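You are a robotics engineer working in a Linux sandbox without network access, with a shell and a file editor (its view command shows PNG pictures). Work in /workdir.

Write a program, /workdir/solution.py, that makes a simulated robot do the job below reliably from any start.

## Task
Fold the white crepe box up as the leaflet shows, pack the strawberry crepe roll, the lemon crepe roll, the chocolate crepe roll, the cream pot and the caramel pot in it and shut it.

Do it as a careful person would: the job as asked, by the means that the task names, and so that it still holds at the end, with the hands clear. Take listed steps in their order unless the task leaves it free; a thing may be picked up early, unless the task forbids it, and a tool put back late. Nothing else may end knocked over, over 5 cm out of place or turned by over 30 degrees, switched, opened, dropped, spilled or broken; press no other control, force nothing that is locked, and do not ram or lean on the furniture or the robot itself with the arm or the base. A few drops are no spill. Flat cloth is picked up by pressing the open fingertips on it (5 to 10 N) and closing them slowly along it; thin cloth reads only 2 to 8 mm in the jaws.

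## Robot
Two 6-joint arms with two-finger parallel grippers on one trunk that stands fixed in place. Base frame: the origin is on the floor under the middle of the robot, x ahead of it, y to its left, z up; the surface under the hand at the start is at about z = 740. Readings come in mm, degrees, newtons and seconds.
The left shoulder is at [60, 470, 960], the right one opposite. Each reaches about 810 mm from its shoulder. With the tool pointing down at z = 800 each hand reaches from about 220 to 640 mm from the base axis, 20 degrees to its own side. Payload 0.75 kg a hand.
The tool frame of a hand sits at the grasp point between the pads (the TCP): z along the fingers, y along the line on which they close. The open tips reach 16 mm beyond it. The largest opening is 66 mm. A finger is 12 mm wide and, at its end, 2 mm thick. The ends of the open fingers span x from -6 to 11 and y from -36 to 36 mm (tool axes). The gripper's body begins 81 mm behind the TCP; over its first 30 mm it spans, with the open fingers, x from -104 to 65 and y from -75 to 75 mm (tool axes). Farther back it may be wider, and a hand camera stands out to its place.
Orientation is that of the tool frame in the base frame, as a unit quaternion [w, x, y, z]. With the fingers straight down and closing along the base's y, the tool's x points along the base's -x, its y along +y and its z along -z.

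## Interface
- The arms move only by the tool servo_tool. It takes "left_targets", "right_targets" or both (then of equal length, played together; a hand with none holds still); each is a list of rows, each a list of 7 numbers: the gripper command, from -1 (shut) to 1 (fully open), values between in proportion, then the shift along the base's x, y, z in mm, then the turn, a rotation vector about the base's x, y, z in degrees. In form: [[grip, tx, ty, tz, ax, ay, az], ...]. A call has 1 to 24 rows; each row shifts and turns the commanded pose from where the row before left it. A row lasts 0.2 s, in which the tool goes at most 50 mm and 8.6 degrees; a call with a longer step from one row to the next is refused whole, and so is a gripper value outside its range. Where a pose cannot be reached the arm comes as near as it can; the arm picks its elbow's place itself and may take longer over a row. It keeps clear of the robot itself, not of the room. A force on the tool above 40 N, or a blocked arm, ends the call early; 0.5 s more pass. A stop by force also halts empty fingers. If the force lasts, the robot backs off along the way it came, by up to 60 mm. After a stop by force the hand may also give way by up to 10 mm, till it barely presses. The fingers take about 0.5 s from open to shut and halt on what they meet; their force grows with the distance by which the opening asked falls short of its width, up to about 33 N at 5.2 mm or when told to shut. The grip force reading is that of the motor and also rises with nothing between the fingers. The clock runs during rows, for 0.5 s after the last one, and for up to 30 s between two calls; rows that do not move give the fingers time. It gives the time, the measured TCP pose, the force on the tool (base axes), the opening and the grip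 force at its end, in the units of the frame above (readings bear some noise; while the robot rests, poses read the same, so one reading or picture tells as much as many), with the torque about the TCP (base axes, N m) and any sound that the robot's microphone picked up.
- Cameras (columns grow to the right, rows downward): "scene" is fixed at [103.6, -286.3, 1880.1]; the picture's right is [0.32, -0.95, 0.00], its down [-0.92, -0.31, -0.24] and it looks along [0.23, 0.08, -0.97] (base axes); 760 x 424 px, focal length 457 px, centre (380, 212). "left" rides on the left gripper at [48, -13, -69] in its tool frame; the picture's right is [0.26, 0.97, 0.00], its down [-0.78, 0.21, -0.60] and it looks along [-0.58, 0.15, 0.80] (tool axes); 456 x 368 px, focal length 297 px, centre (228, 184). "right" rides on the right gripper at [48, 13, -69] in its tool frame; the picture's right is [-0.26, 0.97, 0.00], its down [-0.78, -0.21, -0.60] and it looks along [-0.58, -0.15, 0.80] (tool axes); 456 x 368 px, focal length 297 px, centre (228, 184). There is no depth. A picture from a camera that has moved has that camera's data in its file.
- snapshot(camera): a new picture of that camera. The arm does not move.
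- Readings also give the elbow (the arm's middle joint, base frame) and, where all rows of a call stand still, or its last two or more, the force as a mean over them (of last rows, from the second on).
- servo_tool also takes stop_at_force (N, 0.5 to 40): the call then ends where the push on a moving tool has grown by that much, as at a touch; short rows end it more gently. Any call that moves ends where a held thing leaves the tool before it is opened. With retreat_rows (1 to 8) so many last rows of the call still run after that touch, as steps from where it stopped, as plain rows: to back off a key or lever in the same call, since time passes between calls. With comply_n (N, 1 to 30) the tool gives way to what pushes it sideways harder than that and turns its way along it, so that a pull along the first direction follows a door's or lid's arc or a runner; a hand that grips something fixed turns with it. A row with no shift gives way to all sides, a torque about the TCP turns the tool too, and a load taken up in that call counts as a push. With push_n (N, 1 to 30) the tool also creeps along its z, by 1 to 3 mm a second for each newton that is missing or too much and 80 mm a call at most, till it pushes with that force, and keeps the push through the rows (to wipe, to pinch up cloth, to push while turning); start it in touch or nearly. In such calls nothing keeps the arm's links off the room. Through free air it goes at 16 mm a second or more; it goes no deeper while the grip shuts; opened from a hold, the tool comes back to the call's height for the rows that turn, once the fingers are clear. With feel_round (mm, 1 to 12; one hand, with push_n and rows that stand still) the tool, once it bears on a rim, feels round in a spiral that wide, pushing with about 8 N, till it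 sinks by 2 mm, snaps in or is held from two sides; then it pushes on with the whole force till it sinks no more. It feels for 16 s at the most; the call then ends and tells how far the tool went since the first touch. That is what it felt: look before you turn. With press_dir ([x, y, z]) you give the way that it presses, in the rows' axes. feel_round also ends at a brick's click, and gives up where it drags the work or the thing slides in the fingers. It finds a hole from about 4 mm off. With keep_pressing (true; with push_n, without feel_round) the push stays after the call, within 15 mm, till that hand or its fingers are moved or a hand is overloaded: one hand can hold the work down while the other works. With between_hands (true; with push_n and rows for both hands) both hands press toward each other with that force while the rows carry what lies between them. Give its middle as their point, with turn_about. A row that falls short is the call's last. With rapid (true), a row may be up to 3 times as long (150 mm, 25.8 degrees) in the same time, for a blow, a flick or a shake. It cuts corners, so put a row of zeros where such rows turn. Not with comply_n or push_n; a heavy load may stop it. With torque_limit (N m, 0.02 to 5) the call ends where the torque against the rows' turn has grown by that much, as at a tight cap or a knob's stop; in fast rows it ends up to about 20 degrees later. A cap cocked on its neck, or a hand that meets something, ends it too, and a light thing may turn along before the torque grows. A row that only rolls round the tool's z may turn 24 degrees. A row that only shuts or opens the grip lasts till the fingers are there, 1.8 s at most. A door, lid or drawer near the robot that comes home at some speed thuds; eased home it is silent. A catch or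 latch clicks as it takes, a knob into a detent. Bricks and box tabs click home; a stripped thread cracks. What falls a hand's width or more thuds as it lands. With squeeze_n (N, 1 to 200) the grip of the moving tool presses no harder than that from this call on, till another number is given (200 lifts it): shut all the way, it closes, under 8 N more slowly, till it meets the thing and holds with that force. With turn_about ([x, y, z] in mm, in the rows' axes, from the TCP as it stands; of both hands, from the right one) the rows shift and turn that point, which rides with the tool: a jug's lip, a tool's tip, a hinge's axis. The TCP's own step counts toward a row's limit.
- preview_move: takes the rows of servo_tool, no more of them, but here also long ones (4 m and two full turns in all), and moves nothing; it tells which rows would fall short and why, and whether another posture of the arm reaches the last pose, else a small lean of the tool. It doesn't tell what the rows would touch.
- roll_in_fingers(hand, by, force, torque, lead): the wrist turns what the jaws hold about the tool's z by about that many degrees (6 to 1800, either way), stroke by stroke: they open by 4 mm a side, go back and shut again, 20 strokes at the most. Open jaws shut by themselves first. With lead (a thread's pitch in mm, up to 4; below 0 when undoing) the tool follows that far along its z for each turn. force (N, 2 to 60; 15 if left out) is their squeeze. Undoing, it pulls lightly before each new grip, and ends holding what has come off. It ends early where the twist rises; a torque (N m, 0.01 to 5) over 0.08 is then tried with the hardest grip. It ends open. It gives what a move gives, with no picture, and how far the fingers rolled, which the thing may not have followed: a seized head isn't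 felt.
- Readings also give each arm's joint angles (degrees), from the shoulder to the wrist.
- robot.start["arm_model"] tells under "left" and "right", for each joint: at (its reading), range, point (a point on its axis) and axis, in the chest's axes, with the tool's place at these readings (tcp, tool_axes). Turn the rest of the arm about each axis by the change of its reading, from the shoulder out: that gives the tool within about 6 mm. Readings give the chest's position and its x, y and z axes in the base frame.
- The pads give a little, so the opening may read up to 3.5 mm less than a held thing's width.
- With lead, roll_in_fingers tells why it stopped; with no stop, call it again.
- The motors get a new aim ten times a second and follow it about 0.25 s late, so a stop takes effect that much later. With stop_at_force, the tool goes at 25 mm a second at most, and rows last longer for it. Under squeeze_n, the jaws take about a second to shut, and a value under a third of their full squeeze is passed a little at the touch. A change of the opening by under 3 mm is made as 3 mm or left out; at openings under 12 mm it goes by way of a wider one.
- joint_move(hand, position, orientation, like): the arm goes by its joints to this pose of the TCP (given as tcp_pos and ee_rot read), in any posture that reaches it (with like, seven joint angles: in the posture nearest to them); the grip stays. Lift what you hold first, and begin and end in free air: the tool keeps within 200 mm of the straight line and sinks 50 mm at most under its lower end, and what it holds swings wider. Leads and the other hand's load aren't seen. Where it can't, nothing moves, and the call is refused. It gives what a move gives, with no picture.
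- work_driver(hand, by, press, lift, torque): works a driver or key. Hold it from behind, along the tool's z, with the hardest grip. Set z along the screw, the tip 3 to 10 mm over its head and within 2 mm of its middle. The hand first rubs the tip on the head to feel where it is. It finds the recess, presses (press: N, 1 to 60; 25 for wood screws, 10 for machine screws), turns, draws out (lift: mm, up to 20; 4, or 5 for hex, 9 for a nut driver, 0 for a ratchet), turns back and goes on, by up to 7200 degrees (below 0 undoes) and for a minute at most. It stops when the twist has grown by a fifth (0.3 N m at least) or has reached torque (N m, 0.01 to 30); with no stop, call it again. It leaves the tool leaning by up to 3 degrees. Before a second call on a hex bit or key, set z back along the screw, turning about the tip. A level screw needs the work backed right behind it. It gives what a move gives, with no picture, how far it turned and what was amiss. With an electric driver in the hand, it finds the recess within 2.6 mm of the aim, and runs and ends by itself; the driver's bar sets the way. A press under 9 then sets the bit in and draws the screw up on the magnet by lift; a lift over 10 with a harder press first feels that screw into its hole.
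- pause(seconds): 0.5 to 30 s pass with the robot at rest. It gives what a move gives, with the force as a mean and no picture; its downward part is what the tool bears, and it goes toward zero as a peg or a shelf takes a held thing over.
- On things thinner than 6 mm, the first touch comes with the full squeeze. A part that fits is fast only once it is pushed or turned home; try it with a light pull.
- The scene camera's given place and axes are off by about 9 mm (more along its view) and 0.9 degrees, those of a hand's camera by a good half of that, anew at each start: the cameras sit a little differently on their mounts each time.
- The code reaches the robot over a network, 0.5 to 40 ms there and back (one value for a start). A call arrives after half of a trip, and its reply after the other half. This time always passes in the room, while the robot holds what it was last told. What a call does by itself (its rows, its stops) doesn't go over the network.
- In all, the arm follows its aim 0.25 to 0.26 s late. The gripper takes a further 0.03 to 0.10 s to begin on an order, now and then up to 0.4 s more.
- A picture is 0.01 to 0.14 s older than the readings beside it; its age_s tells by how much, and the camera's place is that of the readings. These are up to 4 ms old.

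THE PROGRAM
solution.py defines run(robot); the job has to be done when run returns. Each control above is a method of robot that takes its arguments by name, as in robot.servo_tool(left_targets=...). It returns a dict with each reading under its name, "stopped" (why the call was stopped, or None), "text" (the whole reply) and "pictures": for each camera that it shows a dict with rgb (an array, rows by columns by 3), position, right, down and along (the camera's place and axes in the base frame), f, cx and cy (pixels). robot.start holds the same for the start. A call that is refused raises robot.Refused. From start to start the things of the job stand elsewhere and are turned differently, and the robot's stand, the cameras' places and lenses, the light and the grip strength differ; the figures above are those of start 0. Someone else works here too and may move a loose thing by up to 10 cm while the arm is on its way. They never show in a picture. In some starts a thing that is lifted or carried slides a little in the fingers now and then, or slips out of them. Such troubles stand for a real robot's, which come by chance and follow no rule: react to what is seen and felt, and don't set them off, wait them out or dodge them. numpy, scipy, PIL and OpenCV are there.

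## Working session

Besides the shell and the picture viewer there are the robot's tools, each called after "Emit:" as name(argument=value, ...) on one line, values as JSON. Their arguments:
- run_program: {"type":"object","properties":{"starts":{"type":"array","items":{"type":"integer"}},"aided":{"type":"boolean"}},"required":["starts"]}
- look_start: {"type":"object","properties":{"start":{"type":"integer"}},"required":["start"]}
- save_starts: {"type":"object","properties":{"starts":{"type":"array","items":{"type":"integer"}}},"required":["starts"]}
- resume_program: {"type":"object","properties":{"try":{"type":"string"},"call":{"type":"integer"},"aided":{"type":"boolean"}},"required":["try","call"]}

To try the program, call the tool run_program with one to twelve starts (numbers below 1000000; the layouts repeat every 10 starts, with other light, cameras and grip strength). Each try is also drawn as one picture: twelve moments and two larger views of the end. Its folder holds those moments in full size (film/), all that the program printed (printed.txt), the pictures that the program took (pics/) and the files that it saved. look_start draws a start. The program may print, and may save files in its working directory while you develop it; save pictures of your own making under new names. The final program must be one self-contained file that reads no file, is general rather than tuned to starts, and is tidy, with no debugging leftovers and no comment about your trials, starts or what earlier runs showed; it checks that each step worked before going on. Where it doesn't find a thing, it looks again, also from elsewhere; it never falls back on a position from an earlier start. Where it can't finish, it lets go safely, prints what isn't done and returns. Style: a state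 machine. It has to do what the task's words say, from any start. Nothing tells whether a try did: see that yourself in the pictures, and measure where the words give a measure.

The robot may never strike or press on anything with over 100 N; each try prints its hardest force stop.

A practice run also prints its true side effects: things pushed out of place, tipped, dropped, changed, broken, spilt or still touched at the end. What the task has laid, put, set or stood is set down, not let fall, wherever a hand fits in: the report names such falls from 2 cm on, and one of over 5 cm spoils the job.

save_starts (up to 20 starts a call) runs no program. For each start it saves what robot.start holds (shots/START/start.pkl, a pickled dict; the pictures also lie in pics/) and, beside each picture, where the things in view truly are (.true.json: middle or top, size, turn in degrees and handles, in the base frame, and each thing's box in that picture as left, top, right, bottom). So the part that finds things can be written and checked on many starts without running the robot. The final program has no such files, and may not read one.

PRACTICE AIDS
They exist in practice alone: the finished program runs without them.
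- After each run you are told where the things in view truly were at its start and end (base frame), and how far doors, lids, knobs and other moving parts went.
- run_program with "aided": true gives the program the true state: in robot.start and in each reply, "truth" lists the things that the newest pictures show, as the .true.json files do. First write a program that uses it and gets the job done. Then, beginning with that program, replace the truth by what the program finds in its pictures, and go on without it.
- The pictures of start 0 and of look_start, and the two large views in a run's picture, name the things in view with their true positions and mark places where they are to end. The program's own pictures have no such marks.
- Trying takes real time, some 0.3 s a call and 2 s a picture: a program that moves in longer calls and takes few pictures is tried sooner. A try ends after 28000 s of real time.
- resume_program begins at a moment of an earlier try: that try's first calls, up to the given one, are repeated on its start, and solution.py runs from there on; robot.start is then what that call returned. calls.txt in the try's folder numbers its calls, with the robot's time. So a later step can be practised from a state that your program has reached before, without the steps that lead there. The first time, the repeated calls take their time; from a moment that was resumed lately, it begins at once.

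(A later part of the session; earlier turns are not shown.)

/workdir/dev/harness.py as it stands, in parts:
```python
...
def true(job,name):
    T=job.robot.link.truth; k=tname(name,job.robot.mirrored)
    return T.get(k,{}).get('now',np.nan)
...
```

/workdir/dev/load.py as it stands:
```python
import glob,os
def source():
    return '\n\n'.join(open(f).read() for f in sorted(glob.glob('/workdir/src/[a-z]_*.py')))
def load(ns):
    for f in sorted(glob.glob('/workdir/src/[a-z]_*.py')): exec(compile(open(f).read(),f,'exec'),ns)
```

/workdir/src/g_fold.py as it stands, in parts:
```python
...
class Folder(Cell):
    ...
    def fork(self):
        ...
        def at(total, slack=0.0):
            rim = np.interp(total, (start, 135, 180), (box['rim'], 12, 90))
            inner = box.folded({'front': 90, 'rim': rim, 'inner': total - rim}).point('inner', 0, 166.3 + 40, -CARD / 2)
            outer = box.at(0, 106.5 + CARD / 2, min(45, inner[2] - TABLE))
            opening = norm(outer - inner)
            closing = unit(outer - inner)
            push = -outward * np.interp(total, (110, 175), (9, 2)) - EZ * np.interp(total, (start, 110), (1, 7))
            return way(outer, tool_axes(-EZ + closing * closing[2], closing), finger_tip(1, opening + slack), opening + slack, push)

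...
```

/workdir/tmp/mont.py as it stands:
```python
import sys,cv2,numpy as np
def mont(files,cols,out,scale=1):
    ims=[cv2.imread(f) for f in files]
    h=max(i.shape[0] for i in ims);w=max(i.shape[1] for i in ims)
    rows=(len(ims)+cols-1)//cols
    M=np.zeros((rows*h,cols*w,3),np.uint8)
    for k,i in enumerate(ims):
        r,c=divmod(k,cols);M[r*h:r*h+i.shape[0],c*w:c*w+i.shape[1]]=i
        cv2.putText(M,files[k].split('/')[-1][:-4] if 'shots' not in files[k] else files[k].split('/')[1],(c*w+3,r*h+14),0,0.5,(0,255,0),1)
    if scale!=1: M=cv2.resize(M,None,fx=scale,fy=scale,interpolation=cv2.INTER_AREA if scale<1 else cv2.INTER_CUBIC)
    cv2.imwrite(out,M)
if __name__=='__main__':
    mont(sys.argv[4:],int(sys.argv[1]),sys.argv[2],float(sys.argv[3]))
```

```bash
cd /workdir; cat src/d_sight.py src/f_cell.py; cat dev/harness.py
```

```text
# ------------------------------------------------------------------------------------- sight

def sample(image, places):
    """The image's values at an array of (column, row) places."""
    flat = places.reshape(-1, places.shape[-2], 2).astype(np.float32)
    values = cv2.remap(image, flat[..., 0], flat[..., 1], cv2.INTER_LINEAR, borderMode=cv2.BORDER_REPLICATE)
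    return values.reshape(places.shape[:-1] + image.shape[2:])


def hidden(solids, eye, points, margin=0.0):
    """Which points the solids hide from the eye."""
    covered = np.zeros(len(points), bool)
    for solid, origin, axes in solids:
        covered |= solid.hides((eye - origin) @ axes, (points - origin) @ axes, margin)
    return covered


class View:
    """One picture, with what is known of its camera's pose."""

    def __init__(self, robot, camera, scene_error):
        self.rgb, self.focal, self.centre, place, axes = robot.picture(camera)
        self.light = np.log(self.rgb.astype(np.float32).mean(2) + 25)
        self.size = vec(*self.light.shape[::-1])
        self.arm = next((arm for arm in robot.arms if arm.name == camera), None)
        self.blocks = [part for arm in robot.arms for part in arm.solids()]
        self.slack = np.zeros(6)        # what is left of the camera's error in this picture alone
        if self.arm:
            self.read = self.arm.read.copy()
            p, R = self.arm.chain(self.read)[:2]
            self.given, self.error = (R.T @ (place - p), R.T @ axes), self.arm.mount
            self.fingers = [(FINGER, EY * s * self.arm.opening / 2, np.diag([1., s, 1])) for s in (1, -1)]
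            self.blocks = [part for arm in robot.arms if arm is not self.arm for part in arm.solids()]
        else:
            self.given, self.error = (place, axes), scene_error
        self.update()

    def update(self):
        """Work out the camera's pose, and how each unknown moves it: as (values, points, axes, slides)."""
        place, axes = self.given[0] + self.error[:3], turn(self.error[3:]) @ self.given[1]
        self.motions, R = [], np.eye(3)
        slides = np.arange(6) < 3
        if self.arm:
            p, R, points, directions = self.arm.chain(self.read + self.arm.offset)
            place, axes = p + R @ place, R @ axes
            self.motions.append((self.arm.offset, points, directions, np.zeros(6, bool)))
            self.own = [(solid, p + R @ origin, R @ turned) for solid, origin, turned in self.fingers]
        self.eye, self.axes = place + self.slack[:3], turn(self.slack[3:]) @ axes
        self.motions += [(values, np.tile(self.eye, (6, 1)), np.vstack([frame.T, frame.T]), slides)
                         for values, frame in ((self.error, R), (self.slack, np.eye(3)))]

    def project(self, points):
        local = (points - self.eye) @ self.axes
        return local[..., :2] / np.maximum(local[..., 2:], 5) * self.focal + self.centre

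    def ground(self, pixels, height):
        """The points at a height that these pixels show."""
        rays = np.concatenate([(pixels - self.centre) / self.focal, np.ones_like(pixels[..., :1])], -1) @ self.axes.T
        return self.eye + rays * (height - self.eye[2]) / rays[..., 2:]

    def sees(self, points, border=4):
        """Which points lie in the picture and are not behind the robot."""
        pixels = self.project(points)
        seen = ((points - self.eye) @ self.axes[:, 2] > 25) & np.all(
            (pixels > border) & (pixels < self.size - 1 - border), 1)
        which = np.nonzero(seen)[0]
        covered = hidden(self.blocks, self.eye, points[which], 8)
        if self.arm:
            covered |= hidden(self.own, self.eye, points[which], 3)
        seen[which[covered]] = False
        return seen

    def outline(self, box, panels=None, border=4):
        """The box's edge points that this view should show: indices, points, pixels, outward normals."""
        points, normals, tangents = box.edges(self.eye)
        which = np.arange(len(points)) if panels is None else np.nonzero(panels[EDGE_PANEL])[0]
        which = which[self.sees(points[which], border)]
        near = points[which] + (self.eye - points[which]) * 1e-3
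        which = which[~hidden(box.solids(), self.eye, near)]
        pixels = self.project(points[which])
        along = self.project(points[which] + tangents[which]) - pixels
        across = along[:, ::-1] * vec(1, -1) / (np.linalg.norm(along, axis=1, keepdims=True) + 1e-9)
        across *= np.sign(np.sum((self.project(points[which] + normals[which]) - pixels) * across, 1))[:, None]
        return which, points[which], pixels, across

    def steps(self, pixels, across, offsets):
        """How much darker it gets outward, at these offsets from each pixel."""
        places = pixels[:, None] + across[:, None] * offsets[:, None]
        return sample(self.light, places - across[:, None]) - sample(self.light, places + across[:, None])

    def match(self, box, span, panels=None):
        """Look for the box's edges within span pixels: indices, found pixels and normals."""
        which, _, pixels, across = self.outline(box, panels)
        if not len(which):
            return which, pixels, across
        offsets = np.arange(-span, span + .1, .25)
        steps = self.steps(pixels, across, offsets)
        best = (np.minimum(steps, .25 + .2 * steps) * (1 - .4 * (offsets / span) ** 2)).argmax(1)
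        good = (steps[np.arange(len(best)), best] > .07) & (best > 0) & (best < len(offsets) - 1)
        return which[good], (pixels + across * offsets[best, None])[good], across[good]

    def support(self, box, panels=None, span=1.0):
        """For each edge point in view, how well the picture bears it out (0 to 1)."""
        _, _, pixels, across = self.outline(box, panels)
        if not len(pixels):
            return np.zeros(0)
        return np.clip(self.steps(pixels, across, np.linspace(-span, span, 5)).max(1) / .15, 0, 1)


def box_motions(box):
    """How the box's pose and its creases move its points, as in View.motions."""
    frames = box.frames()
    hinges = [(shift + R @ PANELS[name].hinge, R @ np.cross(PANELS[name].outward, EZ))
              for name, (shift, R) in ((name, frames[name]) for name in NAMES)]
    return [(box.pose, np.tile(box.pose[:3], (6, 1)), np.vstack([np.eye(3)] * 2), np.arange(6) < 3),
            (box.angles, *map(np.array, zip(*hinges)), np.zeros(len(NAMES), bool))]


def fit(views, box, unknowns, spans=(8, 5, 3, 2.5), panels=None):
    """Adjust the unknowns, each (array, expected values, spreads), till the box's edges fit the views.

    Gives the spread that is left in each unknown."""
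    ends = np.cumsum([len(values) for values, _, _ in unknowns])
    columns = {id(values): slice(end - len(values), end) for (values, _, _), end in zip(unknowns, ends)}
    expected = np.concatenate([np.broadcast_to(mean, len(values)) for values, mean, _ in unknowns])
    firmness = np.concatenate([np.broadcast_to(spread, len(values)) for values, _, spread in unknowns]) ** -2.0
    for span in spans:
        matches = [view.match(box, span if view.arm else max(2, span / 2), panels) for view in views]
        for _ in range(3):
            normal = np.diag(firmness)
            slope = firmness * (np.concatenate([values for values, _, _ in unknowns]) - expected)
            own_motions = box_motions(box)
            for view, (which, found, across) in zip(views, matches):
                points = box.edges(view.eye)[0][which]
                local = (points - view.eye) @ view.axes
                misses = np.sum((view.project(points) - found) * across, 1)
                pull = np.column_stack([across, -np.sum(across * local[:, :2], 1) / local[:, 2]])
                pull = pull * view.focal / local[:, 2:] @ view.axes.T
                rates = np.zeros((len(which), ends[-1]))
                for sign, motions in ((-1, view.motions), (1, own_motions)):
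                    for values, origins, axes, slides in motions:
                        if id(values) in columns:
                            spin = np.cross(points, pull) @ axes.T - pull @ np.cross(axes, origins).T
                            rate = np.where(slides, pull @ axes.T, np.radians(spin))
                            if values is box.angles:
                                rate *= CARRIES[:, EDGE_PANEL[which]].T
                            rates[:, columns[id(values)]] = sign * rate
                weights = .5 / (1 + (misses / max(.7, span / 4)) ** 2)
                normal += rates.T @ (rates * weights[:, None])
                slope += rates.T @ (misses * weights)
            step = np.linalg.solve(normal, slope)
            for values, _, _ in unknowns:
                values -= step[columns[id(values)]]
            for view in views:
                view.update()
    spreads = np.sqrt(np.diag(np.linalg.inv(normal)))
    return [spreads[columns[id(values)]] for values, _, _ in unknowns]


def gradients(image, blur):
    smooth = cv2.GaussianBlur(image, (0, 0), blur)
    return np.dstack([cv2.Sobel(smooth, cv2.CV_32F, 1, 0), cv2.Sobel(smooth, cv2.CV_32F, 0, 1)]) / 8


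def search(view, box, yaws, xs, ys):
    """The best of these yaws and places for the box as it is folded, and how well it fits (0 to 1)."""
    slopes = gradients(view.light, 1.3)
    best = (-1.0, None)
    places = np.array([(x, y, 0) for x in xs for y in ys]) - box.pose[:3] * vec(1, 1, 0)
    for yaw in yaws:
        trial = box.folded({})
        trial.pose[5] = yaw
        points, normals, _ = trial.edges(view.eye)
        keep = np.nonzero(~hidden(trial.solids(), view.eye, points + (view.eye - points) * 1e-3))[0][::4]
        points, normals = points[keep], normals[keep]
        across = view.project(points + normals) - view.project(points)
        across /= np.linalg.norm(across, axis=1, keepdims=True) + 1e-9
        pixels = view.project(points + places[:, None])
        inside = np.all((pixels > 1) & (pixels < view.size - 2), -1)
        scores = np.mean(np.clip(-np.sum(sample(slopes, pixels) * across, -1) / .06, -.3, 1) * inside, 1)
        if scores.max() > best[0]:
            trial.pose[:3] += places[scores.argmax()]
            best = (scores.max(), trial)
    return best[1], best[0]


def align(view, box):
    """Turn a hand's view, by its slack, till the box's edges roughly fit."""
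    slopes = gradients(view.light, 2.5)
    shifts = np.array([(a, b) for a in range(-45, 46, 3) for b in range(-45, 46, 3)], float)
    start, best = view.axes.copy(), (-np.inf, view.slack[3:].copy())
    for roll in np.arange(-6, 6.1, 1.5):
        view.slack[3:] = start[:, 2] * roll
        view.update()
        _, _, pixels, across = view.outline(box, border=-30)
        if len(pixels) < 10:
            continue
        places = pixels + shifts[:, None]
        inside = np.all((places > 1) & (places < view.size - 2), -1)
        scores = np.sum(np.clip(-np.sum(sample(slopes, places) * across, -1), -.02, .06) * inside, 1)
        scores *= 1 - .1 * np.sum(shifts ** 2, 1) / 45 ** 2
        if scores.max() > best[0]:
            du, dv = np.degrees(shifts[scores.argmax()] / view.focal) * .85
            best = (scores.max(), start @ vec(dv, -du, roll))
    view.slack[3:] = best[1]
    view.update()
# ---------------------------------------------------------------------------- the work place

STILL = 0.01        # the spread of something that is taken as known


def leaning(arm, away, outward, closing):
    """Tool axes with the hand leaning away from the robot and out to its own side."""
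    lean = vec(np.tan(np.radians(away)), np.tan(np.radians(outward)) * arm.side, 1)
    return tool_axes(-lean, closing)


class Cell:
    """The robot with what it knows of the box, and the moves that all steps share."""

    def __init__(self, link):
        self.robot = Robot(link)
        self.box = Box(400, 0)
        self.scene_error = np.zeros(6)

    @property
    def left(self):
        return self.robot.left

    @property
    def right(self):
        return self.robot.right

    def view(self, camera):
        return View(self.robot, getattr(camera, 'name', camera), self.scene_error)

    def park(self, *arms):
        """Take the hands up and out of the scene camera's view."""
        self.robot.swing({arm: Way(vec(330, 400 * arm.side, 1000), DOWN, OPEN) for arm in arms or self.robot.arms})

    def find_blank(self):
        view = self.view('scene')
        self.box, score = search(view, Box(400, 0), range(-90, 270, 3), np.arange(270, 600, 8), np.arange(-260, 260, 8))
        fit([view], self.box, [(self.box.pose, self.box.pose.copy(), vec(20, 20, STILL, STILL, STILL, 5))])
        if view.support(self.box).mean() < .6:
            raise Trouble('the flat box is not to be seen')
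        return view

    def calibrate(self, scene):
        """Learn the joints' and cameras' errors from pictures of the flat blank."""
        box, views = self.box, [scene]

        def adjust(spans):
            unknowns = [(box.pose, vec(0, 0, TABLE + CARD / 2, 0, 0, 0), vec(1e4, 1e4, STILL, STILL, STILL, 1e4)),
                        (self.scene_error, 0, vec(9, 9, 12, .8, .8, .8))]
            for arm in self.robot.arms:
                unknowns += [(arm.offset, 0, vec(1.2, .6, .6, 2.5, 2, 2.5)), (arm.mount, 0, vec(6, 6, 6, .45, .45, .45))]
            fit(views, box, unknowns + [(view.slack, 0, vec(.7, .7, .7, .15, .15, .15)) for view in views[1:]], spans)

        poses = ((400, 200, 930, 0, 0, 0), (400, 170, 880, 0, 0, 73), (330, 200, 850, 0, 45, 0), (450, 150, 850, -20, 25, 0),
                 (480, 250, 860, -40, 10, -90), (400, 250, 880, 0, 0, -90), (330, 250, 860, 40, 10, -90))
        for x, y, z, away, outward, roll in poses:
            self.robot.swing({arm: Way(vec(x, y * arm.side, z), leaning(arm, away, outward, turn(EZ * roll * arm.side) @ EY))
                              for arm in self.robot.arms})
            self.robot.wait(.5)
            before = [arm.offset.copy() for arm in self.robot.arms]
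            for arm in self.robot.arms:
                view = self.view(arm)
                align(view, box)
                fit([view], box, [(view.slack, 0, vec(10, 10, 10, 3, 3, 3))], (12, 8, 5, 3))
                support = view.support(box)
                if len(support) > 25 and support.mean() > .75:
                    views.append(view)
                    adjust((4, 3))
            for arm, offset in zip(self.robot.arms, before):
                arm.aim = arm.aim + arm.offset - offset
        return views

    def scan(self, views, name, angles):
        """Set a crease to the one of these angles that the views bear out best."""
        panels = CARRIES[INDEX[name]]
        scores = [sum(np.sum(view.support(self.box.folded({name: angle}), panels) - .45) for view in views)
                  for angle in angles]
        self.box[name] = angles[int(np.argmax(scores))]

    def look(self, *cameras, unsure=None, shift=5.0):
        """Bring the box up to date.  unsure gives the range of each crease whose angle is not known."""
        views, box, unsure = [self.view(camera) for camera in cameras], self.box, unsure or {}
        spreads = np.where(np.abs(box.angles) > 1, 3.0, STILL)
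        pose = (box.pose, box.pose.copy(), vec(shift, shift, STILL, STILL, STILL, shift / 3))
        slack = [(view.slack, 0, vec(.4, .4, .4, .1, .1, .1)) for view in views]
        sure = ~CARRIES[[INDEX[name] for name in unsure]].any(0)
        fit(views, box, [pose] + slack, (20, 10, 5), sure)
        for name, (low, high) in unsure.items():
            self.scan(views, name, np.arange(low, high + .1, 1.5))
            spreads[INDEX[name]] = 10
        self.doubt = fit(views, box, [pose, (box.angles, box.angles.copy(), spreads)] + slack, (6, 4, 2.5))[1]
        return views

    def rise(self, *arms, by=60, grip=None):
        self.robot.move({arm: Way(arm.aimed().p + EZ * by, arm.aimed().R, grip) for arm in arms})

    def drag(self, x, y, yaw, spots):
        """Slide the box to a pose, with a fingertip of each hand pressing on a (panel, x, y) of it."""
        start, goal = self.box.pose.copy(), vec(x, y, *self.box.pose[2:5], yaw)

        def ways(t, height, push=None):
            box = self.box.folded({})
            box.pose = start + (goal - start) * t
            return {arm: way(box.point(*spot, CARD / 2 + height), leaning(arm, -5, 20, EY), grip=0, push=push)
                    for arm, spot in spots.items()}

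        self.robot.swing(ways(0, 90))
        self.robot.move(ways(0, 12))
        self.robot.move(ways(0, -2, -8 * EZ), speed=5)
        path = [ways(t, -2) for t in np.linspace(0, 1, 6)]
        pushes = {arm: 4 * unit(path[-1][arm].p - path[0][arm].p) - 8 * EZ for arm in spots}
        self.robot.move({arm: [step[arm]._replace(push=pushes[arm]) for step in path[1:]] for arm in spots}, speed=8)
        moved = np.mean([arm.pose().p - arm.aimed().p for arm in spots], 0)
        self.robot.move({arm: Way(arm.pose().p + EZ * 4, arm.aimed().R) for arm in spots}, speed=4)
        self.rise(*spots, by=90, grip=OPEN)
        self.box.pose = goal + np.r_[moved[:2], 0, 0, 0, 0]
from core import *
import core,os,traceback,re
SHORT={'box':'base','front wall':'front','back wall':'back','lid':'lid','lid flap':'flap','inner wall':'inner'}
class Link:
    def __init__(s,robot): s.r=robot; s.n=0; s.start=robot.start; s.truth={}; s.note(robot.start)
    def note(s,rep):
        for t in rep.get('truth',[]): s.truth[t['name'].replace('white crepe box ','').replace('white crepe ','')]=t
        s.last=rep
        extra=[l for l in rep.get('text','').split('\n') if l and not l.startswith(('t:','left_','right_','chest','left joints','right joints','truth','picture','Picture'))]
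        return extra
    def __getattr__(s,name):
        f=getattr(s.r,name)
        def g(**kw):
            rep=f(**kw); s.n+=1; extra=s.note(rep)
            if extra and name!='snapshot': print('!!',s.n,[e[:160] for e in extra])
            return rep
        return g
def tname(name,mirrored=False):
    if isinstance(name,str): return {'front':'front wall','rim':'wall top','inner':'inner wall','back':'back wall','flap':'lid flap'}.get(name,name)
    return ('right ' if (name[1]==NEAR)!=mirrored else 'left ')+{'wing':'lid wing'}.get(name[0],name[0])
def sname(n): return n if isinstance(n,str) else ''.join(w[0] for w in n[0].split())+('N' if n[1]<0 else 'F')
def true(job,name):
    T=job.robot.link.truth; k=tname(name,job.robot.mirrored)
    return T.get(k,{}).get('now',np.nan)
def report(job,tag=''):
    L=job.robot.link; b=job.box; T=L.truth.get('box',{})
    s=' '.join(f'{sname(n)}={b[n]:.0f}/{true(job,n):.0f}' for n in NAMES[1:] if abs(b[n])>1 or abs(true(job,n))>1)
    print(f'[{L.n} t{job.robot.time:.0f}]',tag,'box',b.pose[[0,1,5]],T.get('centre'),T.get('yaw'),T.get('tilt') or '',s)
def felt(arm):
    q=arm.aim; d=q+arm.lag(q,arm.bearable(q,arm.push))-(arm.read+arm.offset)-arm.lag(q,ZERO)
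    A=np.column_stack([arm.lag(q,e)-arm.lag(q,ZERO) for e in np.eye(3)]); w=1/(PLAY+.05)
    return np.linalg.lstsq(A*w[:,None],d*w,rcond=None)[0]
def show(job,arm,tag='',point=TIP,*names):
    a=arm.aimed(); print(f'[{job.robot.link.n}]',tag,arm.name[0],'at',arm.place(point),'err',arm.place(point)-a.p-a.R@point,'F',arm.force,'ex',felt(arm),'op',arm.opening,*[f'{sname(n)}={true(job,n)}' for n in names])
def save(job,name):
    L=job.robot.link; job.robot.link=None; pickle.dump((L.n,L.truth,job),open(f'st_{name}.pkl','wb')); job.robot.link=L; print('SAVED',name,'call',L.n)
def restore(robot,run,name):
    n,truth,job=pickle.load(open(f'/workdir/runs/{run}/st_{name}.pkl','rb')); L=Link(robot); L.n=n; L.truth={**truth,**L.truth}; job.robot.link=L
    if hasattr(core,'Job'): job.__class__=core.Job
    return job
_look=Cell.look
def look(self,*a,**k):
    views=_look(self,*a,**k); n=self.robot.link.n
    sheet([draw(v,self.box) for v in views],3,f'look_{n:04d}.jpg')
    report(self,'look '+' '.join('%s%d:%.2f'%((v.arm.name if v.arm else 's')[0],len(s),s.mean() if len(s) else 0) for v in views for s in [v.support(self.box)])); return views
Cell.look=look
def startno(): return int(re.search(r'start(\d+)',os.getcwd()).group(1))
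def experiment(f):
    def run(robot):
        out=sys.stdout; sys.stdout=open('log.txt','w',buffering=1)
        try: f(robot)
        except Exception:
            print(traceback.format_exc()[-900:]); print('ABORTED',file=out)
        sys.stdout=out
    return run
def _note(self,arm,name,tag): show(self,arm,tag,TIP,*(name if isinstance(name,list) else [name]))
Folder.note=_note
Job=core.Job=getattr(core,'Job',Folder)
```

```bash
cd /workdir; cat tmp/log.sh tmp/last.sh; cat dev/core.py; ls runs | tail -8; ls runs/065_start3 runs/065_start3/film; cat runs/064_start3/log.txt | tail -30; cat runs/065_start3/log.txt
```

```text
#!/bin/bash
N=$(ls -d /workdir/runs/* | xargs -n1 basename | cut -d_ -f1 | sort -n | tail -1)
for R in /workdir/runs/${N}_*; do echo $R; cat $R/log.txt; done
#!/bin/bash
# usage: last.sh run cols scale [from]
R=$(ls -d /workdir/runs/$1* | head -1)
python3 /workdir/tmp/mont.py $2 /workdir/tmp/m1.png $3 $(ls $R/pics/*.png | grep -v 000_ | grep -E "${4:-.}")
import sys; sys.path.insert(0,'/workdir/dev')
import load as _l; _l.load(globals())
import pickle,time
np.set_printoptions(precision=1,suppress=True,linewidth=200)
def draw(view,box,scale=1):
    im=cv2.resize(view.rgb[:,:,::-1],None,fx=scale,fy=scale,interpolation=cv2.INTER_CUBIC if scale>1 else cv2.INTER_AREA)
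    for u in view.outline(box)[2]: cv2.circle(im,tuple(np.round((u+.5)*scale*4-2).astype(int)),3,(0,0,255),-1,cv2.LINE_AA,2)
    return im
def sheet(ims,cols,path='/workdir/tmp/m1.png'):
    h=max(i.shape[0] for i in ims);w=max(i.shape[1] for i in ims); M=np.zeros(((len(ims)+cols-1)//cols*h,cols*w,3),np.uint8)
    for k,i in enumerate(ims): r,c=divmod(k,cols); M[r*h:r*h+i.shape[0],c*w:c*w+i.shape[1]]=i
    cv2.imwrite(path,M)
class Fake:
    def __init__(s,start): s.start=start; s.pictures=start['pictures']
    def snapshot(s,camera): return {'pictures':s.pictures}
def cloud(parts):
    out=[]
    for solid,o,A in parts:
        c=solid.corners; P=np.vstack([c]+[(c[i]*(1-t)+c[k]*t)[None] for i in range(len(c)) for k in range(i) for t in (.25,.5,.75)])
        out.append(P@A.T+o)
    return np.vstack(out)
def gap(pa,pb):
    ca,cb=cloud(pa),cloud(pb)
    return min(min(s.distance((cb-o)@A).min() for s,o,A in pa),min(s.distance((ca-o)@A).min() for s,o,A in pb))
058_start3
059_start3
060_start3
061_start3
062_start3
063_start3
064_start3
065_start3
runs/065_start3:
calls.txt
film
film.png
log.txt
printed.txt
solution.py

runs/065_start3/film:
00_373s.png
01_373s.png
02_396s.png
03_396s.png
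04_419s.png
05_419s.png
06_443s.png
07_443s.png
08_468s.png
09_468s.png
10_471s.png
11_471s.png
[238] under l at [394.4 155.  765. ] err [4.7 8.2 1.1] F [-10.   13.2  17.6] ex [  5.8 -10.6 -14.9] op 65.3 front=0.3 rim=2.5 inner=73.7 sN=84.0 feN=83.8 feF=85.5
[239] lifted l at [391.6 100.3 824.3] err [ 2.  -4.1  5.8] F [-5.6  7.1  5.9] ex [  6.3 -11.   -8.8] op 65.6 front=78.9 rim=2.5 inner=73.7 sN=83.0 feN=87.6 feF=87.6
[241 t453] look l29:0.33 box [392.    6.5  -0.4] [386.0, 7.0, 741.0] 180.0  front=43/36 rim=-0/2 inner=72/74 sN=83/83 feN=83/84 beN=84/86 sF=84/83 feF=87/86 beF=84/83
[244] in l at [392.4 128.7 791.5] err [-0.5 -0.3 -0.3] F [ 4.3 -1.7 -6.7] ex [ 1.  -0.6  1.7] op 65.9 front=35.9 rim=2.1 inner=73.7 sN=83.0 feN=83.9 feF=85.5
[245] up l at [393.6 121.9 798.6] err [ 0.8  0.4 -0.9] F [ 0.4  0.3 -8.7] ex [ 0.4 -1.2  5.4] op 65.9 front=47.5 rim=2.1 inner=73.7 sN=83.0 feN=83.9 feF=85.5
[246] up l at [393.  104.4 806. ] err [ 0.2 -2.4  0.4] F [ 0.2  3.  -6.4] ex [ 4.  -7.2 -0.8] op 65.9 front=71.1 rim=2.1 inner=73.7 sN=82.4 feN=86.0 feF=86.2
[247] up l at [389.9  86.6 807.7] err [-2.8 -3.5  1. ] F [-7.1 13.7  4.7] ex [ 14.1 -23.4  -5.2] op 65.9 front=92.0 rim=2.1 inner=73.6 sN=82.1 feN=103.8 feF=104.8
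[247] holder r at [387.9 -17.1 742.6] err [ 0.1 -1.2  0.1] F [ 3.8 -0.3 18.2] ex [ -5.6  -1.2 -18.3] op 0.0
SAVED frontup call 247
[249] start l at [389.5  85.1 805.8] err [-3.1 -4.5  1.4] F [-3.6  9.   0.4] ex [ 16.9 -26.3 -13.5] op 65.9 front=92.0 rim=2.1 inner=73.6 sN=82.1 feN=104.2 feF=105.2
[250] fork 100 l at [384.7  88.2 788.4] err [-8.  -4.5 -1.9] F [-4.5 10.6  3.4] ex [ 21.6 -30.1 -31.2] op 44.5 front=91.6 rim=5.1 inner=96.1 sN=81.7 feN=100.2 feF=100.8
[251] fork 120 l at [385.1  87.9 789.9] err [-7.6 -6.1  8.6] F [-0.9  4.9 20.7] ex [ 26.  -33.8 -46.7] op 43.5 front=91.4 rim=6.8 inner=98.6 sN=82.7 feN=99.2 feF=99.8
[252] fork 140 l at [385.4  93.4 768.7] err [-7.3 -4.2 -0.1] F [ 1.4 -1.3  8.6] ex [ 22.5 -27.8 -38.7] op 35.5 front=90.5 rim=12.4 inner=124.3 sN=85.1 feN=90.3 feF=90.3
[253] fork 160 l at [384.6  99.3 759.8] err [-8.2 -3.8  0.1] F [ 2.7 -1.8 10. ] ex [ 22.7 -25.5 -38.8] op 23.7 front=90.4 rim=32.2 inner=124.7 sN=86.6 feN=89.9 feF=89.9
!! 254 ['stopped in row 2 (left hand): the held thing left the tool; the commanded pose is now the measured one']
ook(L,'scene')
    ~~~~~~^^
  File "/workdir/src/g_fold.py", line 225, in fork
    play([at(total) for total in np.linspace(a, b, 7)], speed=4, spin=3)
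    ~~~~^^^^^^^^^^^^^^^^^^^^^^^^^^^^^^^^^^^^^^^^^^^^^^^^^^^^^^^^^^^^^^^^
  File "/workdir/src/g_fold.py", line 220, in play
    robot.move({arm: path, self.right: braces}, **options)
    ~~~~~~~~~~^^^^^^^^^^^^^^^^^^^^^^^^^^^^^^^^^^^^^^^^^^^^
  File "/workdir/src/b_arm.py", line 225, in move
    self.play({arm: path + path[-1:] * hold for arm, path in steps.items()}, **options)
    ~~~~~~~~~^^^^^^^^^^^^^^^^^^^^^^^^^^^^^^^^^^^^^^^^^^^^^^^^^^^^^^^^^^^^^^^^^^^^^^^^^^
  File "/workdir/src/b_arm.py", line 204, in play
    raise (Slipped if 'left the tool' in why else Trouble)(f'the move was stopped: {why}')
core.Slipped: the move was stopped: stopped in row 2 (left hand): the held thing left the tool; the commanded pose is now the measured one

[248] start l at [388.4  85.8 805.4] err [-0.3 -3.8  1. ] F [ 2.1  4.5 -4.3] ex [ 12.7 -22.4  -5.9] op 65.9 front=91.6 rim=2.1 inner=73.6 sN=82.1 feN=100.6 feF=101.3
[249] fork 100 l at [380.3  89.2 788.9] err [-8.3 -4.5 -1.6] F [-3.8  9.5  3.6] ex [ 17.7 -25.6 -25.4] op 44.8 front=91.9 rim=4.7 inner=94.8 sN=81.7 feN=102.7 feF=103.2
[250] fork 120 l at [380.4  89.4 791.7] err [-8.3 -6.2  9. ] F [-6.6 14.1 21.6] ex [ 26.9 -34.8 -48.1] op 41.9 front=91.7 rim=5.6 inner=97.4 sN=82.6 feN=101.8 feF=102.4
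[251] fork 140 l at [381.2  91.2 789.9] err [-7.5 -8.  18.6] F [-4.7  5.3 37.5] ex [ 36.4 -42.6 -68.5] op 38.7 front=91.3 rim=2.1 inner=104.5 sN=83.4 feN=99.7 feF=100.3
!! 252 ['stops so far: 1, the hardest at 46 N', 'stopped in row 4 (left hand): the force on the tool passed its limit at 46 N (the readings are from after the stop); the commanded pose is now the measured one']
   ~~~~~~^^
  File "/workdir/src/g_fold.py", line 225, in fork
    play([at(total) for total in np.linspace(a, b, 7)], speed=4, spin=3)
    ~~~~^^^^^^^^^^^^^^^^^^^^^^^^^^^^^^^^^^^^^^^^^^^^^^^^^^^^^^^^^^^^^^^^
  File "/workdir/src/g_fold.py", line 220, in play
    robot.move({arm: path, self.right: braces}, **options)
    ~~~~~~~~~~^^^^^^^^^^^^^^^^^^^^^^^^^^^^^^^^^^^^^^^^^^^^
  File "/workdir/src/b_arm.py", line 231, in move
    self.play({arm: path + path[-1:] * hold for arm, path in steps.items()}, **options)
    ~~~~~~~~~^^^^^^^^^^^^^^^^^^^^^^^^^^^^^^^^^^^^^^^^^^^^^^^^^^^^^^^^^^^^^^^^^^^^^^^^^^
  File "/workdir/src/b_arm.py", line 205, in play
    raise Trouble(f'the move was stopped: {why}')
core.Trouble: the move was stopped: stopped in row 4 (left hand): the force on the tool passed its limit at 46 N (the readings are from after the stop); the commanded pose is now the measured one
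```

```bash
cd /workdir; ls runs/064_start3/film runs/064_start3/pics | tail -30
```

```text
08_468s.png
09_468s.png
10_474s.png
11_474s.png

runs/064_start3/pics:
235_right.json
235_right.png
237_left.json
237_left.png
238_right.json
238_right.png
252_left.json
252_left.png
253_right.json
253_right.png
255_left.json
255_left.png
256_right.json
256_right.png
268_left.json
268_left.png
269_right.json
269_right.png
277_left.json
277_left.png
285_left.json
285_left.png
292_left.json
292_left.png
```

View /workdir/runs/065_start3/film/09_468s.png

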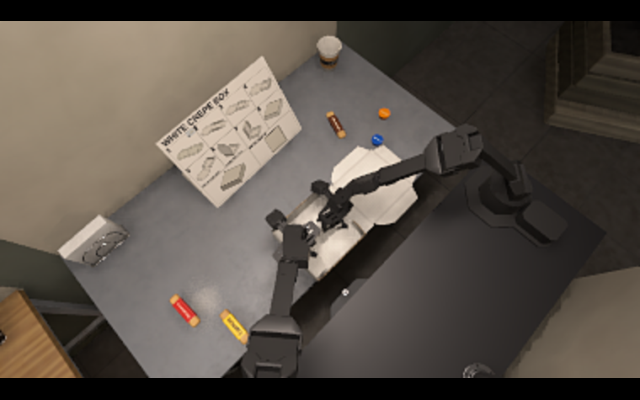

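```bash
cd /workdir; python3 - <<'E'
s=open('src/g_fold.py').read()
s=s.replace("push = -outward * np.interp(total, (110, 175), (9, 2)) - EZ * np.interp(total, (start, 110), (1, 7))","push = -outward * np.interp(total, (start, 100, 120, 180), (4, 1.5, 0, 0)) - EZ * np.interp(total, (start, 110), (1, 7))")
open('src/g_fold.py','w').write(s)
E
cat solution.py
```

```text
import sys; sys.path.insert(0,'/workdir/dev')
from harness import *
@experiment
def run(robot):
    j=restore(robot,'064_start3','frontup'); r=j.robot; L,R=r.arms
    j.box.pose[0]=388
    j.fork(); save(j,'forked'); j.rise(L,by=70); j.box['rim']=j.box['inner']=90; j.look(L,'scene')
```

Emit:
resume_program(try="064_start3", call=247, aided=true)

```text
start 3: the program ran to its end; ended at 490 s after 16 calls; force stops 1, the hardest at 40 N; side effects: takeaway is still touched; takeaway front is still touched; takeaway inner is still touched; picture: runs/066_start3/film.png
truly, at the start (base frame, mm): white crepe box middle [446.0, 94.0, 741.0], turned -174.0 degrees; strawberry crepe roll middle [510.0, 460.0, 750.0], turned 2.0 degrees; white crepe box inside top [446.0, 93.0, 743.0], turned -174.0 degrees; lemon crepe roll middle [376.0, 347.0, 750.0], turned 18.0 degrees; chocolate crepe roll middle [641.0, -338.0, 750.0], turned 161.0 degrees; cream pot middle [482.0, -394.0, 750.0], turned 10.0 degrees; caramel pot middle [545.0, -498.0, 750.0], turned -169.0 degrees; white crepe box right side middle [319.0, 81.0, 741.0], turned to 0.0 degrees (shut 90.0, open 0.0); white crepe box right back ear middle [332.0, -51.0, 741.0], turned to 0.0 degrees (shut 90.0, open 0.0); white crepe box right lid wing middle [356.0, -181.0, 741.0], turned to 0.0 degrees (shut 90.0, open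 0.0); white crepe box right front ear middle [305.0, 213.0, 741.0], turned to -0.0 degrees (shut 90.0, open 0.0); white crepe box back wall middle [460.0, -38.0, 741.0], turned to -0.0 degrees (shut 90.0, open 0.0); white crepe box front wall middle [433.0, 227.0, 741.0], turned to -0.0 degrees (shut 90.0, open 0.0); white crepe box lid middle [473.0, -166.0, 741.0], turned to 0.0 degrees (shut 90.0, open 0.0); white crepe box wall top middle [430.0, 257.0, 741.0], turned to -0.0 degrees (shut 90.0, open 0.0); white crepe box inner wall middle [427.0, 286.0, 741.0], turned to 0.0 degrees (shut 90.0, open 0.0)
truly, at the end (base frame, mm): white crepe box middle [382.0, 19.0, 756.0], turned -180.0 degrees; strawberry crepe roll middle [510.0, 460.0, 750.0], turned 2.0 degrees; white crepe box inside top [382.0, 17.0, 757.0], turned -180.0 degrees; lemon crepe roll middle [366.0, 381.0, 750.0], turned 0.0 degrees; chocolate crepe roll middle [641.0, -338.0, 750.0], turned 161.0 degrees; cream pot middle [488.0, -395.0, 750.0], turned 8.0 degrees; caramel pot middle [545.0, -498.0, 750.0], turned -169.0 degrees; white crepe box inner wall middle [382.0, 102.0, 807.0], turned to 111.6 degrees (shut 90.0, open 0.0); white crepe box front wall middle [382.0, 123.0, 797.0], turned to 87.1 degrees (shut 90.0, open 0.0); white crepe box wall top middle [382.0, 119.0, 826.0], turned to 28.2 degrees (shut 90.0, open 0.0); white crepe box back wall middle [383.0, -113.0, 742.0], turned to 6.5 degrees (shut 90.0, open 0.0); white crepe box left back ear middle [456.0, -90.0, 770.0], turned to 83.1 degrees (shut 90.0, open 0.0); white crepe box right back ear middle [310.0, -90.0, 770.0], turned to 85.7 degrees (shut 90.0, open 0.0); white crepe box left side middle [485.0, 16.0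, 783.0], turned to 87.7 degrees (shut 90.0, open 0.0); white crepe box right side middle [280.0, 15.0, 783.0], turned to 87.7 degrees (shut 90.0, open 0.0); white crepe box lid middle [384.0, -241.0, 742.0], turned to 0.9 degrees (shut 90.0, open 0.0)
truly, parts that move: white crepe box right side turns from 90 (shut) to 0 (open) degrees: 0 at the start, 0 to 87.8 on the way, 87.7 at the end; white crepe box right back ear turns from 90 (shut) to 0 (open) degrees: 0 at the start, 0 to 85.9 on the way, 85.7 at the end; white crepe box right lid wing turns from 90 (shut) to 0 (open) degrees: 0 at the start, 0 to 0 on the way, 0 at the end; white crepe box right front ear turns from 90 (shut) to 0 (open) degrees: -0 at the start, -0 to -0 on the way, -0 at the end; white crepe box back wall turns from 90 (shut) to 0 (open) degrees: -0 at the start, -0 to 6.5 on the way, 6.5 at the end; white crepe box front wall turns from 90 (shut) to 0 (open) degrees: -0 at the start, -0 to 92 on the way, 87.1 at the end; white crepe box lid turns from 90 (shut) to 0 (open) degrees: 0 at the start, 0 to 0.9 on the way, 0.9 at the end; white crepe box wall top turns from 90 (shut) to 0 (open) degrees: -0 at the start, -0 to 58.3 on the way, 28.2 at the end
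ABORTED
```

```bash
cd /workdir; tmp/log.sh
```

```text
/workdir/runs/066_start3
[248] start l at [388.1  88.6 803.7] err [-0.5 -0.9 -0.7] F [ 1.1  2.1 -3.9] ex [ 14.1 -19.7  -4.1] op 65.9 front=87.6 rim=2.1 inner=73.6 sN=82.1 feN=103.8 feF=89.2
[249] fork 100 l at [383.   95.1 786.9] err [-5.7  1.4 -3.6] F [-5.3  6.3  4.4] ex [ 22.1 -25.6 -31. ] op 44.2 front=85.0 rim=5.6 inner=103.2 sN=82.0 feN=103.8 feF=88.7
[250] fork 120 l at [382.1  98.1 775.6] err [-6.6  2.5 -7.1] F [ 1.3 -0.4  3.6] ex [ 19.3 -20.9 -28.3] op 39.0 front=89.3 rim=7.9 inner=123.6 sN=85.3 feN=103.8 feF=89.5
[251] fork 140 l at [381.1  97.4 768.4] err [-7.6 -1.8 -3. ] F [ 1.1 -2.7  8.7] ex [ 23.8 -24.2 -38.7] op 31.0 front=90.4 rim=14.2 inner=128.1 sN=85.9 feN=103.8 feF=89.9
[252] fork 160 l at [381.1 101.2 760.5] err [-7.7 -2.3 -1. ] F [ 2.8 -5.3 10. ] ex [ 24.3 -24.2 -40.9] op 22.7 front=90.4 rim=33.1 inner=124.8 sN=86.7 feN=103.8 feF=89.9
!! 253 ['stopped in row 2 (left hand): the held thing left the tool; the commanded pose is now the measured one']
!! 254 ['stopped in row 6 (left hand): the held thing left the tool; the commanded pose is now the measured one']
!! 255 ['stopped in row 1 (left hand): the held thing left the tool; the commanded pose is now the measured one']
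[256] fork 170 l at [382.3 106.9 753. ] err [-6.5  0.5 -4.7] F [  6.2 -10.2  -0.5] ex [ 4.1 -3.4 -6.8] op 16.6 front=90.4 rim=47.3 inner=121.7 sN=87.5 feN=103.8 feF=89.9
[257] fork 175 l at [382.2 108.3 752.6] err [-6.5  0.2 -3.5] F [  6.2 -10.2  -0.2] ex [  6.5  -5.9 -11.2] op 13.8 front=90.4 rim=50.7 inner=122.1 sN=87.6 feN=103.8 feF=89.9
!! 258 ['stopped in row 7 (left hand): the held thing left the tool; the commanded pose is now the measured one']
!! 259 ['stopped in row 1 (left hand): the held thing left the tool; the commanded pose is now the measured one']
[260] fork 180 l at [382.  111.9 750.5] err [-6.8  2.2 -4.3] F [-6.7  6.1 -3.9] ex [  6.9  -6.7 -10.4] op 9.6 front=90.5 rim=57.9 inner=120.4 sN=87.8 feN=103.8 feF=90.0
[261] shut l at [382.7 111.8 750.8] err [-6.1  2.1 -4. ] F [-6.2  6.8 -0.8] ex [  7.5  -7.6 -12.3] op 8.0 front=90.5 rim=58.3 inner=121.1 sN=87.8 feN=103.8 feF=89.9
[]
[262] open l at [383.3 102.8 745.8] err [-5.4  5.6 -9. ] F [-6.   6.3  2.9] ex [ 3.7 -4.7 -3.6] op 35.2 front=88.2 rim=41.9 inner=107.5 sN=87.7 feN=103.8 feF=89.4
SAVED forked call 262
!! 263 ['stops so far: 1, the hardest at 40 N', 'stopped in row 4 (left hand): the force on the tool passed its limit at 40 N (the readings are from after the stop); the commanded pose is now the measured one']
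ork(); save(j,'forked'); j.rise(L,by=70); j.box['rim']=j.box['inner']=90; j.look(L,'scene')
                                ~~~~~~^^^^^^^^^
  File "/workdir/src/f_cell.py", line 95, in rise
    self.robot.move({arm: Way(arm.aimed().p + EZ * by, arm.aimed().R, grip) for arm in arms})
    ~~~~~~~~~~~~~~~^^^^^^^^^^^^^^^^^^^^^^^^^^^^^^^^^^^^^^^^^^^^^^^^^^^^^^^^^^^^^^^^^^^^^^^^^^
  File "/workdir/src/b_arm.py", line 231, in move
    self.play({arm: path + path[-1:] * hold for arm, path in steps.items()}, **options)
    ~~~~~~~~~^^^^^^^^^^^^^^^^^^^^^^^^^^^^^^^^^^^^^^^^^^^^^^^^^^^^^^^^^^^^^^^^^^^^^^^^^^
  File "/workdir/src/b_arm.py", line 205, in play
    raise Trouble(f'the move was stopped: {why}')
core.Trouble: the move was stopped: stopped in row 4 (left hand): the force on the tool passed its limit at 40 N (the readings are from after the stop); the commanded pose is now the measured one
```

```bash
cd /workdir; cat runs/060_start3/log.txt | cut -c1-220; grep -n "wall top\|inner wall" -r runs/060_start3/printed.txt | head; python3 - <<'E'
import json
T=json.load(open('/workdir/shots/3/pics/000_scene.true.json')) if False else None
E
ls shots/3 shots/3/pics; cat shots/3/pics/*scene.true.json | head -c 2500
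```

```text
[139 t285] look l67:0.89 box [368.  136.2   3.5] [364.0, 137.0, 742.0] -177.0  sN=86/84 feN=0/-1 sF=84/83 feF=-0/-1
[144] landed l at [339.4 319.2 745.1] err [ 0.8 -2.4  4.6] F [-1.2 -2.7 37.1] ex [ -2.1   2.5 -13.9] op 63.4 inner=-0.0
[145] squeezed l at [339.3 327.  744.2] err [0.7 5.3 3.6] F [-2.5  2.  39.4] ex [  0.5  -3.7 -15.5] op 47.4 inner=0.0
[146] rolled l at [337.5 318.6 758.9] err [-1.4  2.8 -3.7] F [-1.5  1.7 27.2] ex [ 0.8 -4.  -0.4] op 41.0 inner=0.6
[150 t301] look l62:0.97 box [366.6 136.    3.7] [363.0, 137.0, 742.0] -176.0  inner=-2/1 sN=86/84 feN=0/-1 sF=83/83 feF=-0/-1
[155] landed l at [333.  321.5 741.6] err [-3.6  0.1  1. ] F [-3.1  1.9 32.1] ex [  9.5  -3.9 -28.6] op 64.0 inner=0.6
[156] squeezed l at [333.  322.8 741.7] err [-3.6  1.5  1.1] F [-5.1  3.1 30.3] ex [ 10.2  -5.3 -30.9] op 60.8 inner=0.5
[157] rolled l at [333.6 313.  763.7] err [-3.7  1.8 -0.2] F [-6.9  5.5 31. ] ex [ 11.9  -9.3 -22.2] op 54.7 inner=46.2
[161 t321] look l63:0.98 box [368.3 134.    3.6] [364.0, 135.0, 742.0] -176.0  rim=-0/2 inner=20/20 sN=86/84 feN=0/-1 sF=84/83 feF=-0/-1
[166] landed l at [335.2 321.2 742.3] err [-3.5  3.   0.9] F [-4.2  2.6 33.4] ex [  3.9  -3.  -23.3] op 61.4 inner=20.1
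[167] squeezed l at [335.7 317.2 741.9] err [-2.9 -1.   0.5] F [-3.   0.1 31.1] ex [ -1.2   2.  -13.8] op 53.4 inner=19.9
[168] rolled l at [335.7 309.2 760.9] err [-3.3 -2.  -0.6] F [-5.3  3.4 29.4] ex [  8.9  -5.3 -20.5] op 44.2 inner=73.0
[172 t341] look l63:0.95 box [368.8 133.7   3.8] [364.0, 135.0, 742.0] -176.0  inner=33/34 sN=86/84 feN=0/-1 sF=83/83
[174 t342] look l62:0.95 box [368.8 133.8   3.9] [364.0, 135.0, 742.0] -176.0  inner=33/34 sN=86/84 feN=0/-1 sF=83/83
[180] closed l at [338.5 299.4 764.5] err [-1.1  0.8 -1.6] F [-5.   3.8  1.8] ex [-0.3  0.2 -1.4] op 2.2 inner=73.9
[181] bent l at [339.3 282.9 753.7] err [-1.6  3.  -3.6] F [-3.   4.6 11.5] ex [ 2.9 -4.6  1.8] op 2.2 inner=133.1
[182] held l at [339.4 282.8 753.6] err [-1.5  3.  -3.7] F [-3.4  5.3 11.3] ex [ 3.3 -4.8 -0.3] op 2.2 inner=133.7
[186 t361] look l58:0.80 box [371.6 134.6   4.8] [366.0, 136.0, 741.0] -175.0  rim=-0/3 inner=77/74 sN=86/83 feN=0/-1 sF=85/83
SAVED roll call 186
[194 t373] look l29:0.82 r39:1.00 box [380.3   7.9   0.4] [376.0, 9.0, 741.0] -180.0  rim=-0/3 inner=77/74 sN=86/83 feN=0/-1 sF=86/83
SAVED placed2 call 194
[197 t376] look l142:0.84 r112:0.85 box [376.    7.7   0.9] [376.0, 9.0, 741.0] -180.0  rim=-0/3 inner=76/74 sN=85/83 sF=86/83
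Traceback (most recent call last):
  File "/workdir/dev/harness.py", line 51, in run
    try: f(robot)
         ~^^^^^^^
  File "solution.py", line 8, in run
    j.fold_ears(NEAR); j.fold_ears(FAR); save(j,'ears')
    ~~~~~~~~~~~^^^^^^
  File "/workdir/src/g_fold.py", line 132, in fold_ears
    robot.move({arm: [at(arm, angle) for angle in np.linspace(starts[arm], bend, 21)[1:]]}, spin=8, hold=4)
    ~~~~~~~~~~^^^^^^^^^^^^^^^^^^^^^^^^^^^^^^^^^^^^^^^^^^^^^^^^^^^^^^^^^^^^^^^^^^^^^^^^^^^^^^^^^^^^^^^^^^^^^
  File "/workdir/src/b_arm.py", line 219, in move
    raise Trouble(f'the {self.outer(arm.name)} arm does not reach {b.p.round()}')
core.Trouble: the left arm does not reach [288.  74. 795.]

shots/3:
pics
start.pkl

shots/3/pics:
000_left.json
000_left.png
000_left.true.json
000_right.json
000_right.png
000_right.true.json
000_scene.json
000_scene.png
000_scene.true.json
{"time_s": 0.0, "things": [{"name": "white crepe box", "centre": [446.0, 94.0, 741.0], "size": [203.0, 213.0, 3.0], "yaw": -174.0, "tilt": 0, "foot_top_z": [740.0, 743.0], "box": [287, 213, 368, 318]}, {"name": "strawberry crepe roll", "centre": [510.0, 460.0, 750.0], "size": [120.0, 32.0, 21.0], "yaw": 2.0, "tilt": 0, "foot_top_z": [740.0, 761.0], "box": [201, 324, 238, 364]}, {"name": "white crepe box inside", "top": [446.0, 93.0, 743.0], "size": [176.0, 176.0], "yaw": -174.0}, {"name": "lemon crepe roll", "centre": [376.0, 347.0, 750.0], "size": [120.0, 32.0, 21.0], "yaw": 18.0, "tilt": 0, "foot_top_z": [740.0, 761.0], "box": [265, 335, 309, 366]}, {"name": "chocolate crepe roll", "centre": [641.0, -338.0, 750.0], "size": [120.0, 32.0, 21.0], "yaw": 161.0, "tilt": 0, "foot_top_z": [740.0, 761.0], "box": [387, 107, 411, 140]}, {"name": "cream pot", "centre": [482.0, -394.0, 750.0], "size": [43.0, 43.0,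 21.0], "yaw": 10.0, "tilt": 0, "foot_top_z": [740.0, 761.0], "box": [442, 136, 456, 151]}, {"name": "caramel pot", "centre": [545.0, -498.0, 750.0], "size": [43.0, 43.0, 21.0], "yaw": -169.0, "tilt": 0, "foot_top_z": [740.0, 761.0], "box": [449, 103, 463, 118]}, {"name": "white crepe box right side", "centre": [319.0, 81.0, 741.0], "moves": "turns", "axis": [-0.1, 0.99, 0.0], "pivot": [345.0, 84.0, 741.0], "now": 0.0, "shut_open": [90.0, 0.0], "box": [344, 300, 362, 323]}, {"name": "white crepe box right back ear", "centre": [332.0, -51.0, 741.0], "handles": [[339.0, -73.0, 741.0]], "moves": "turns", "axis": [-0.99, -0.1, 0.0], "pivot": [329.0, -22.0, 741.0], "now": 0.0, "shut_open": [90.0, 0.0]}, {"name": "white crepe box right lid wing", "centre": [356.0, -181.0, 741.0], "handles": [[341.0, -195.0, 741.0]], "moves": "turns", "axis": [-0.1, 0.99, 0.0], "pivot": [376.0, -176.0, 741.0], "now": 0.0, "shut_open": [90.0, 0.0], "box": [412, 192, 454, 239]}, {"name": "white crepe box right front ear", "centre": [305.0, 213.0, 741.0], "handles": [[307.0, 236.0, 741.0]], "moves": "turns", "axis": [0.99, 0.1, 0.0], "pivot": [308.0, 184.0, 741.0], "now": -0.0, "shut_open": [90.0, 0.0], "box": [330, 318, 351, 345]}, {"name": "white crepe box back wall", "centre": [460.0, -38.0, 741.0], "moves": "turns", "axis": [-0.99, -0.1, 0.0], "pivot": [457.0, -12.0, 741.0], "now": -0.0, "shut_open": [90.0, 0.0], "box": [339, 200, 403, 241]}, {"name": "white crepe box front wall", "centre": [433.0, 227.0, 741.0], "moves": "turns", "axis": [0.99, 0.1, 0.0], "pivot": [435.0, 200.0,
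```

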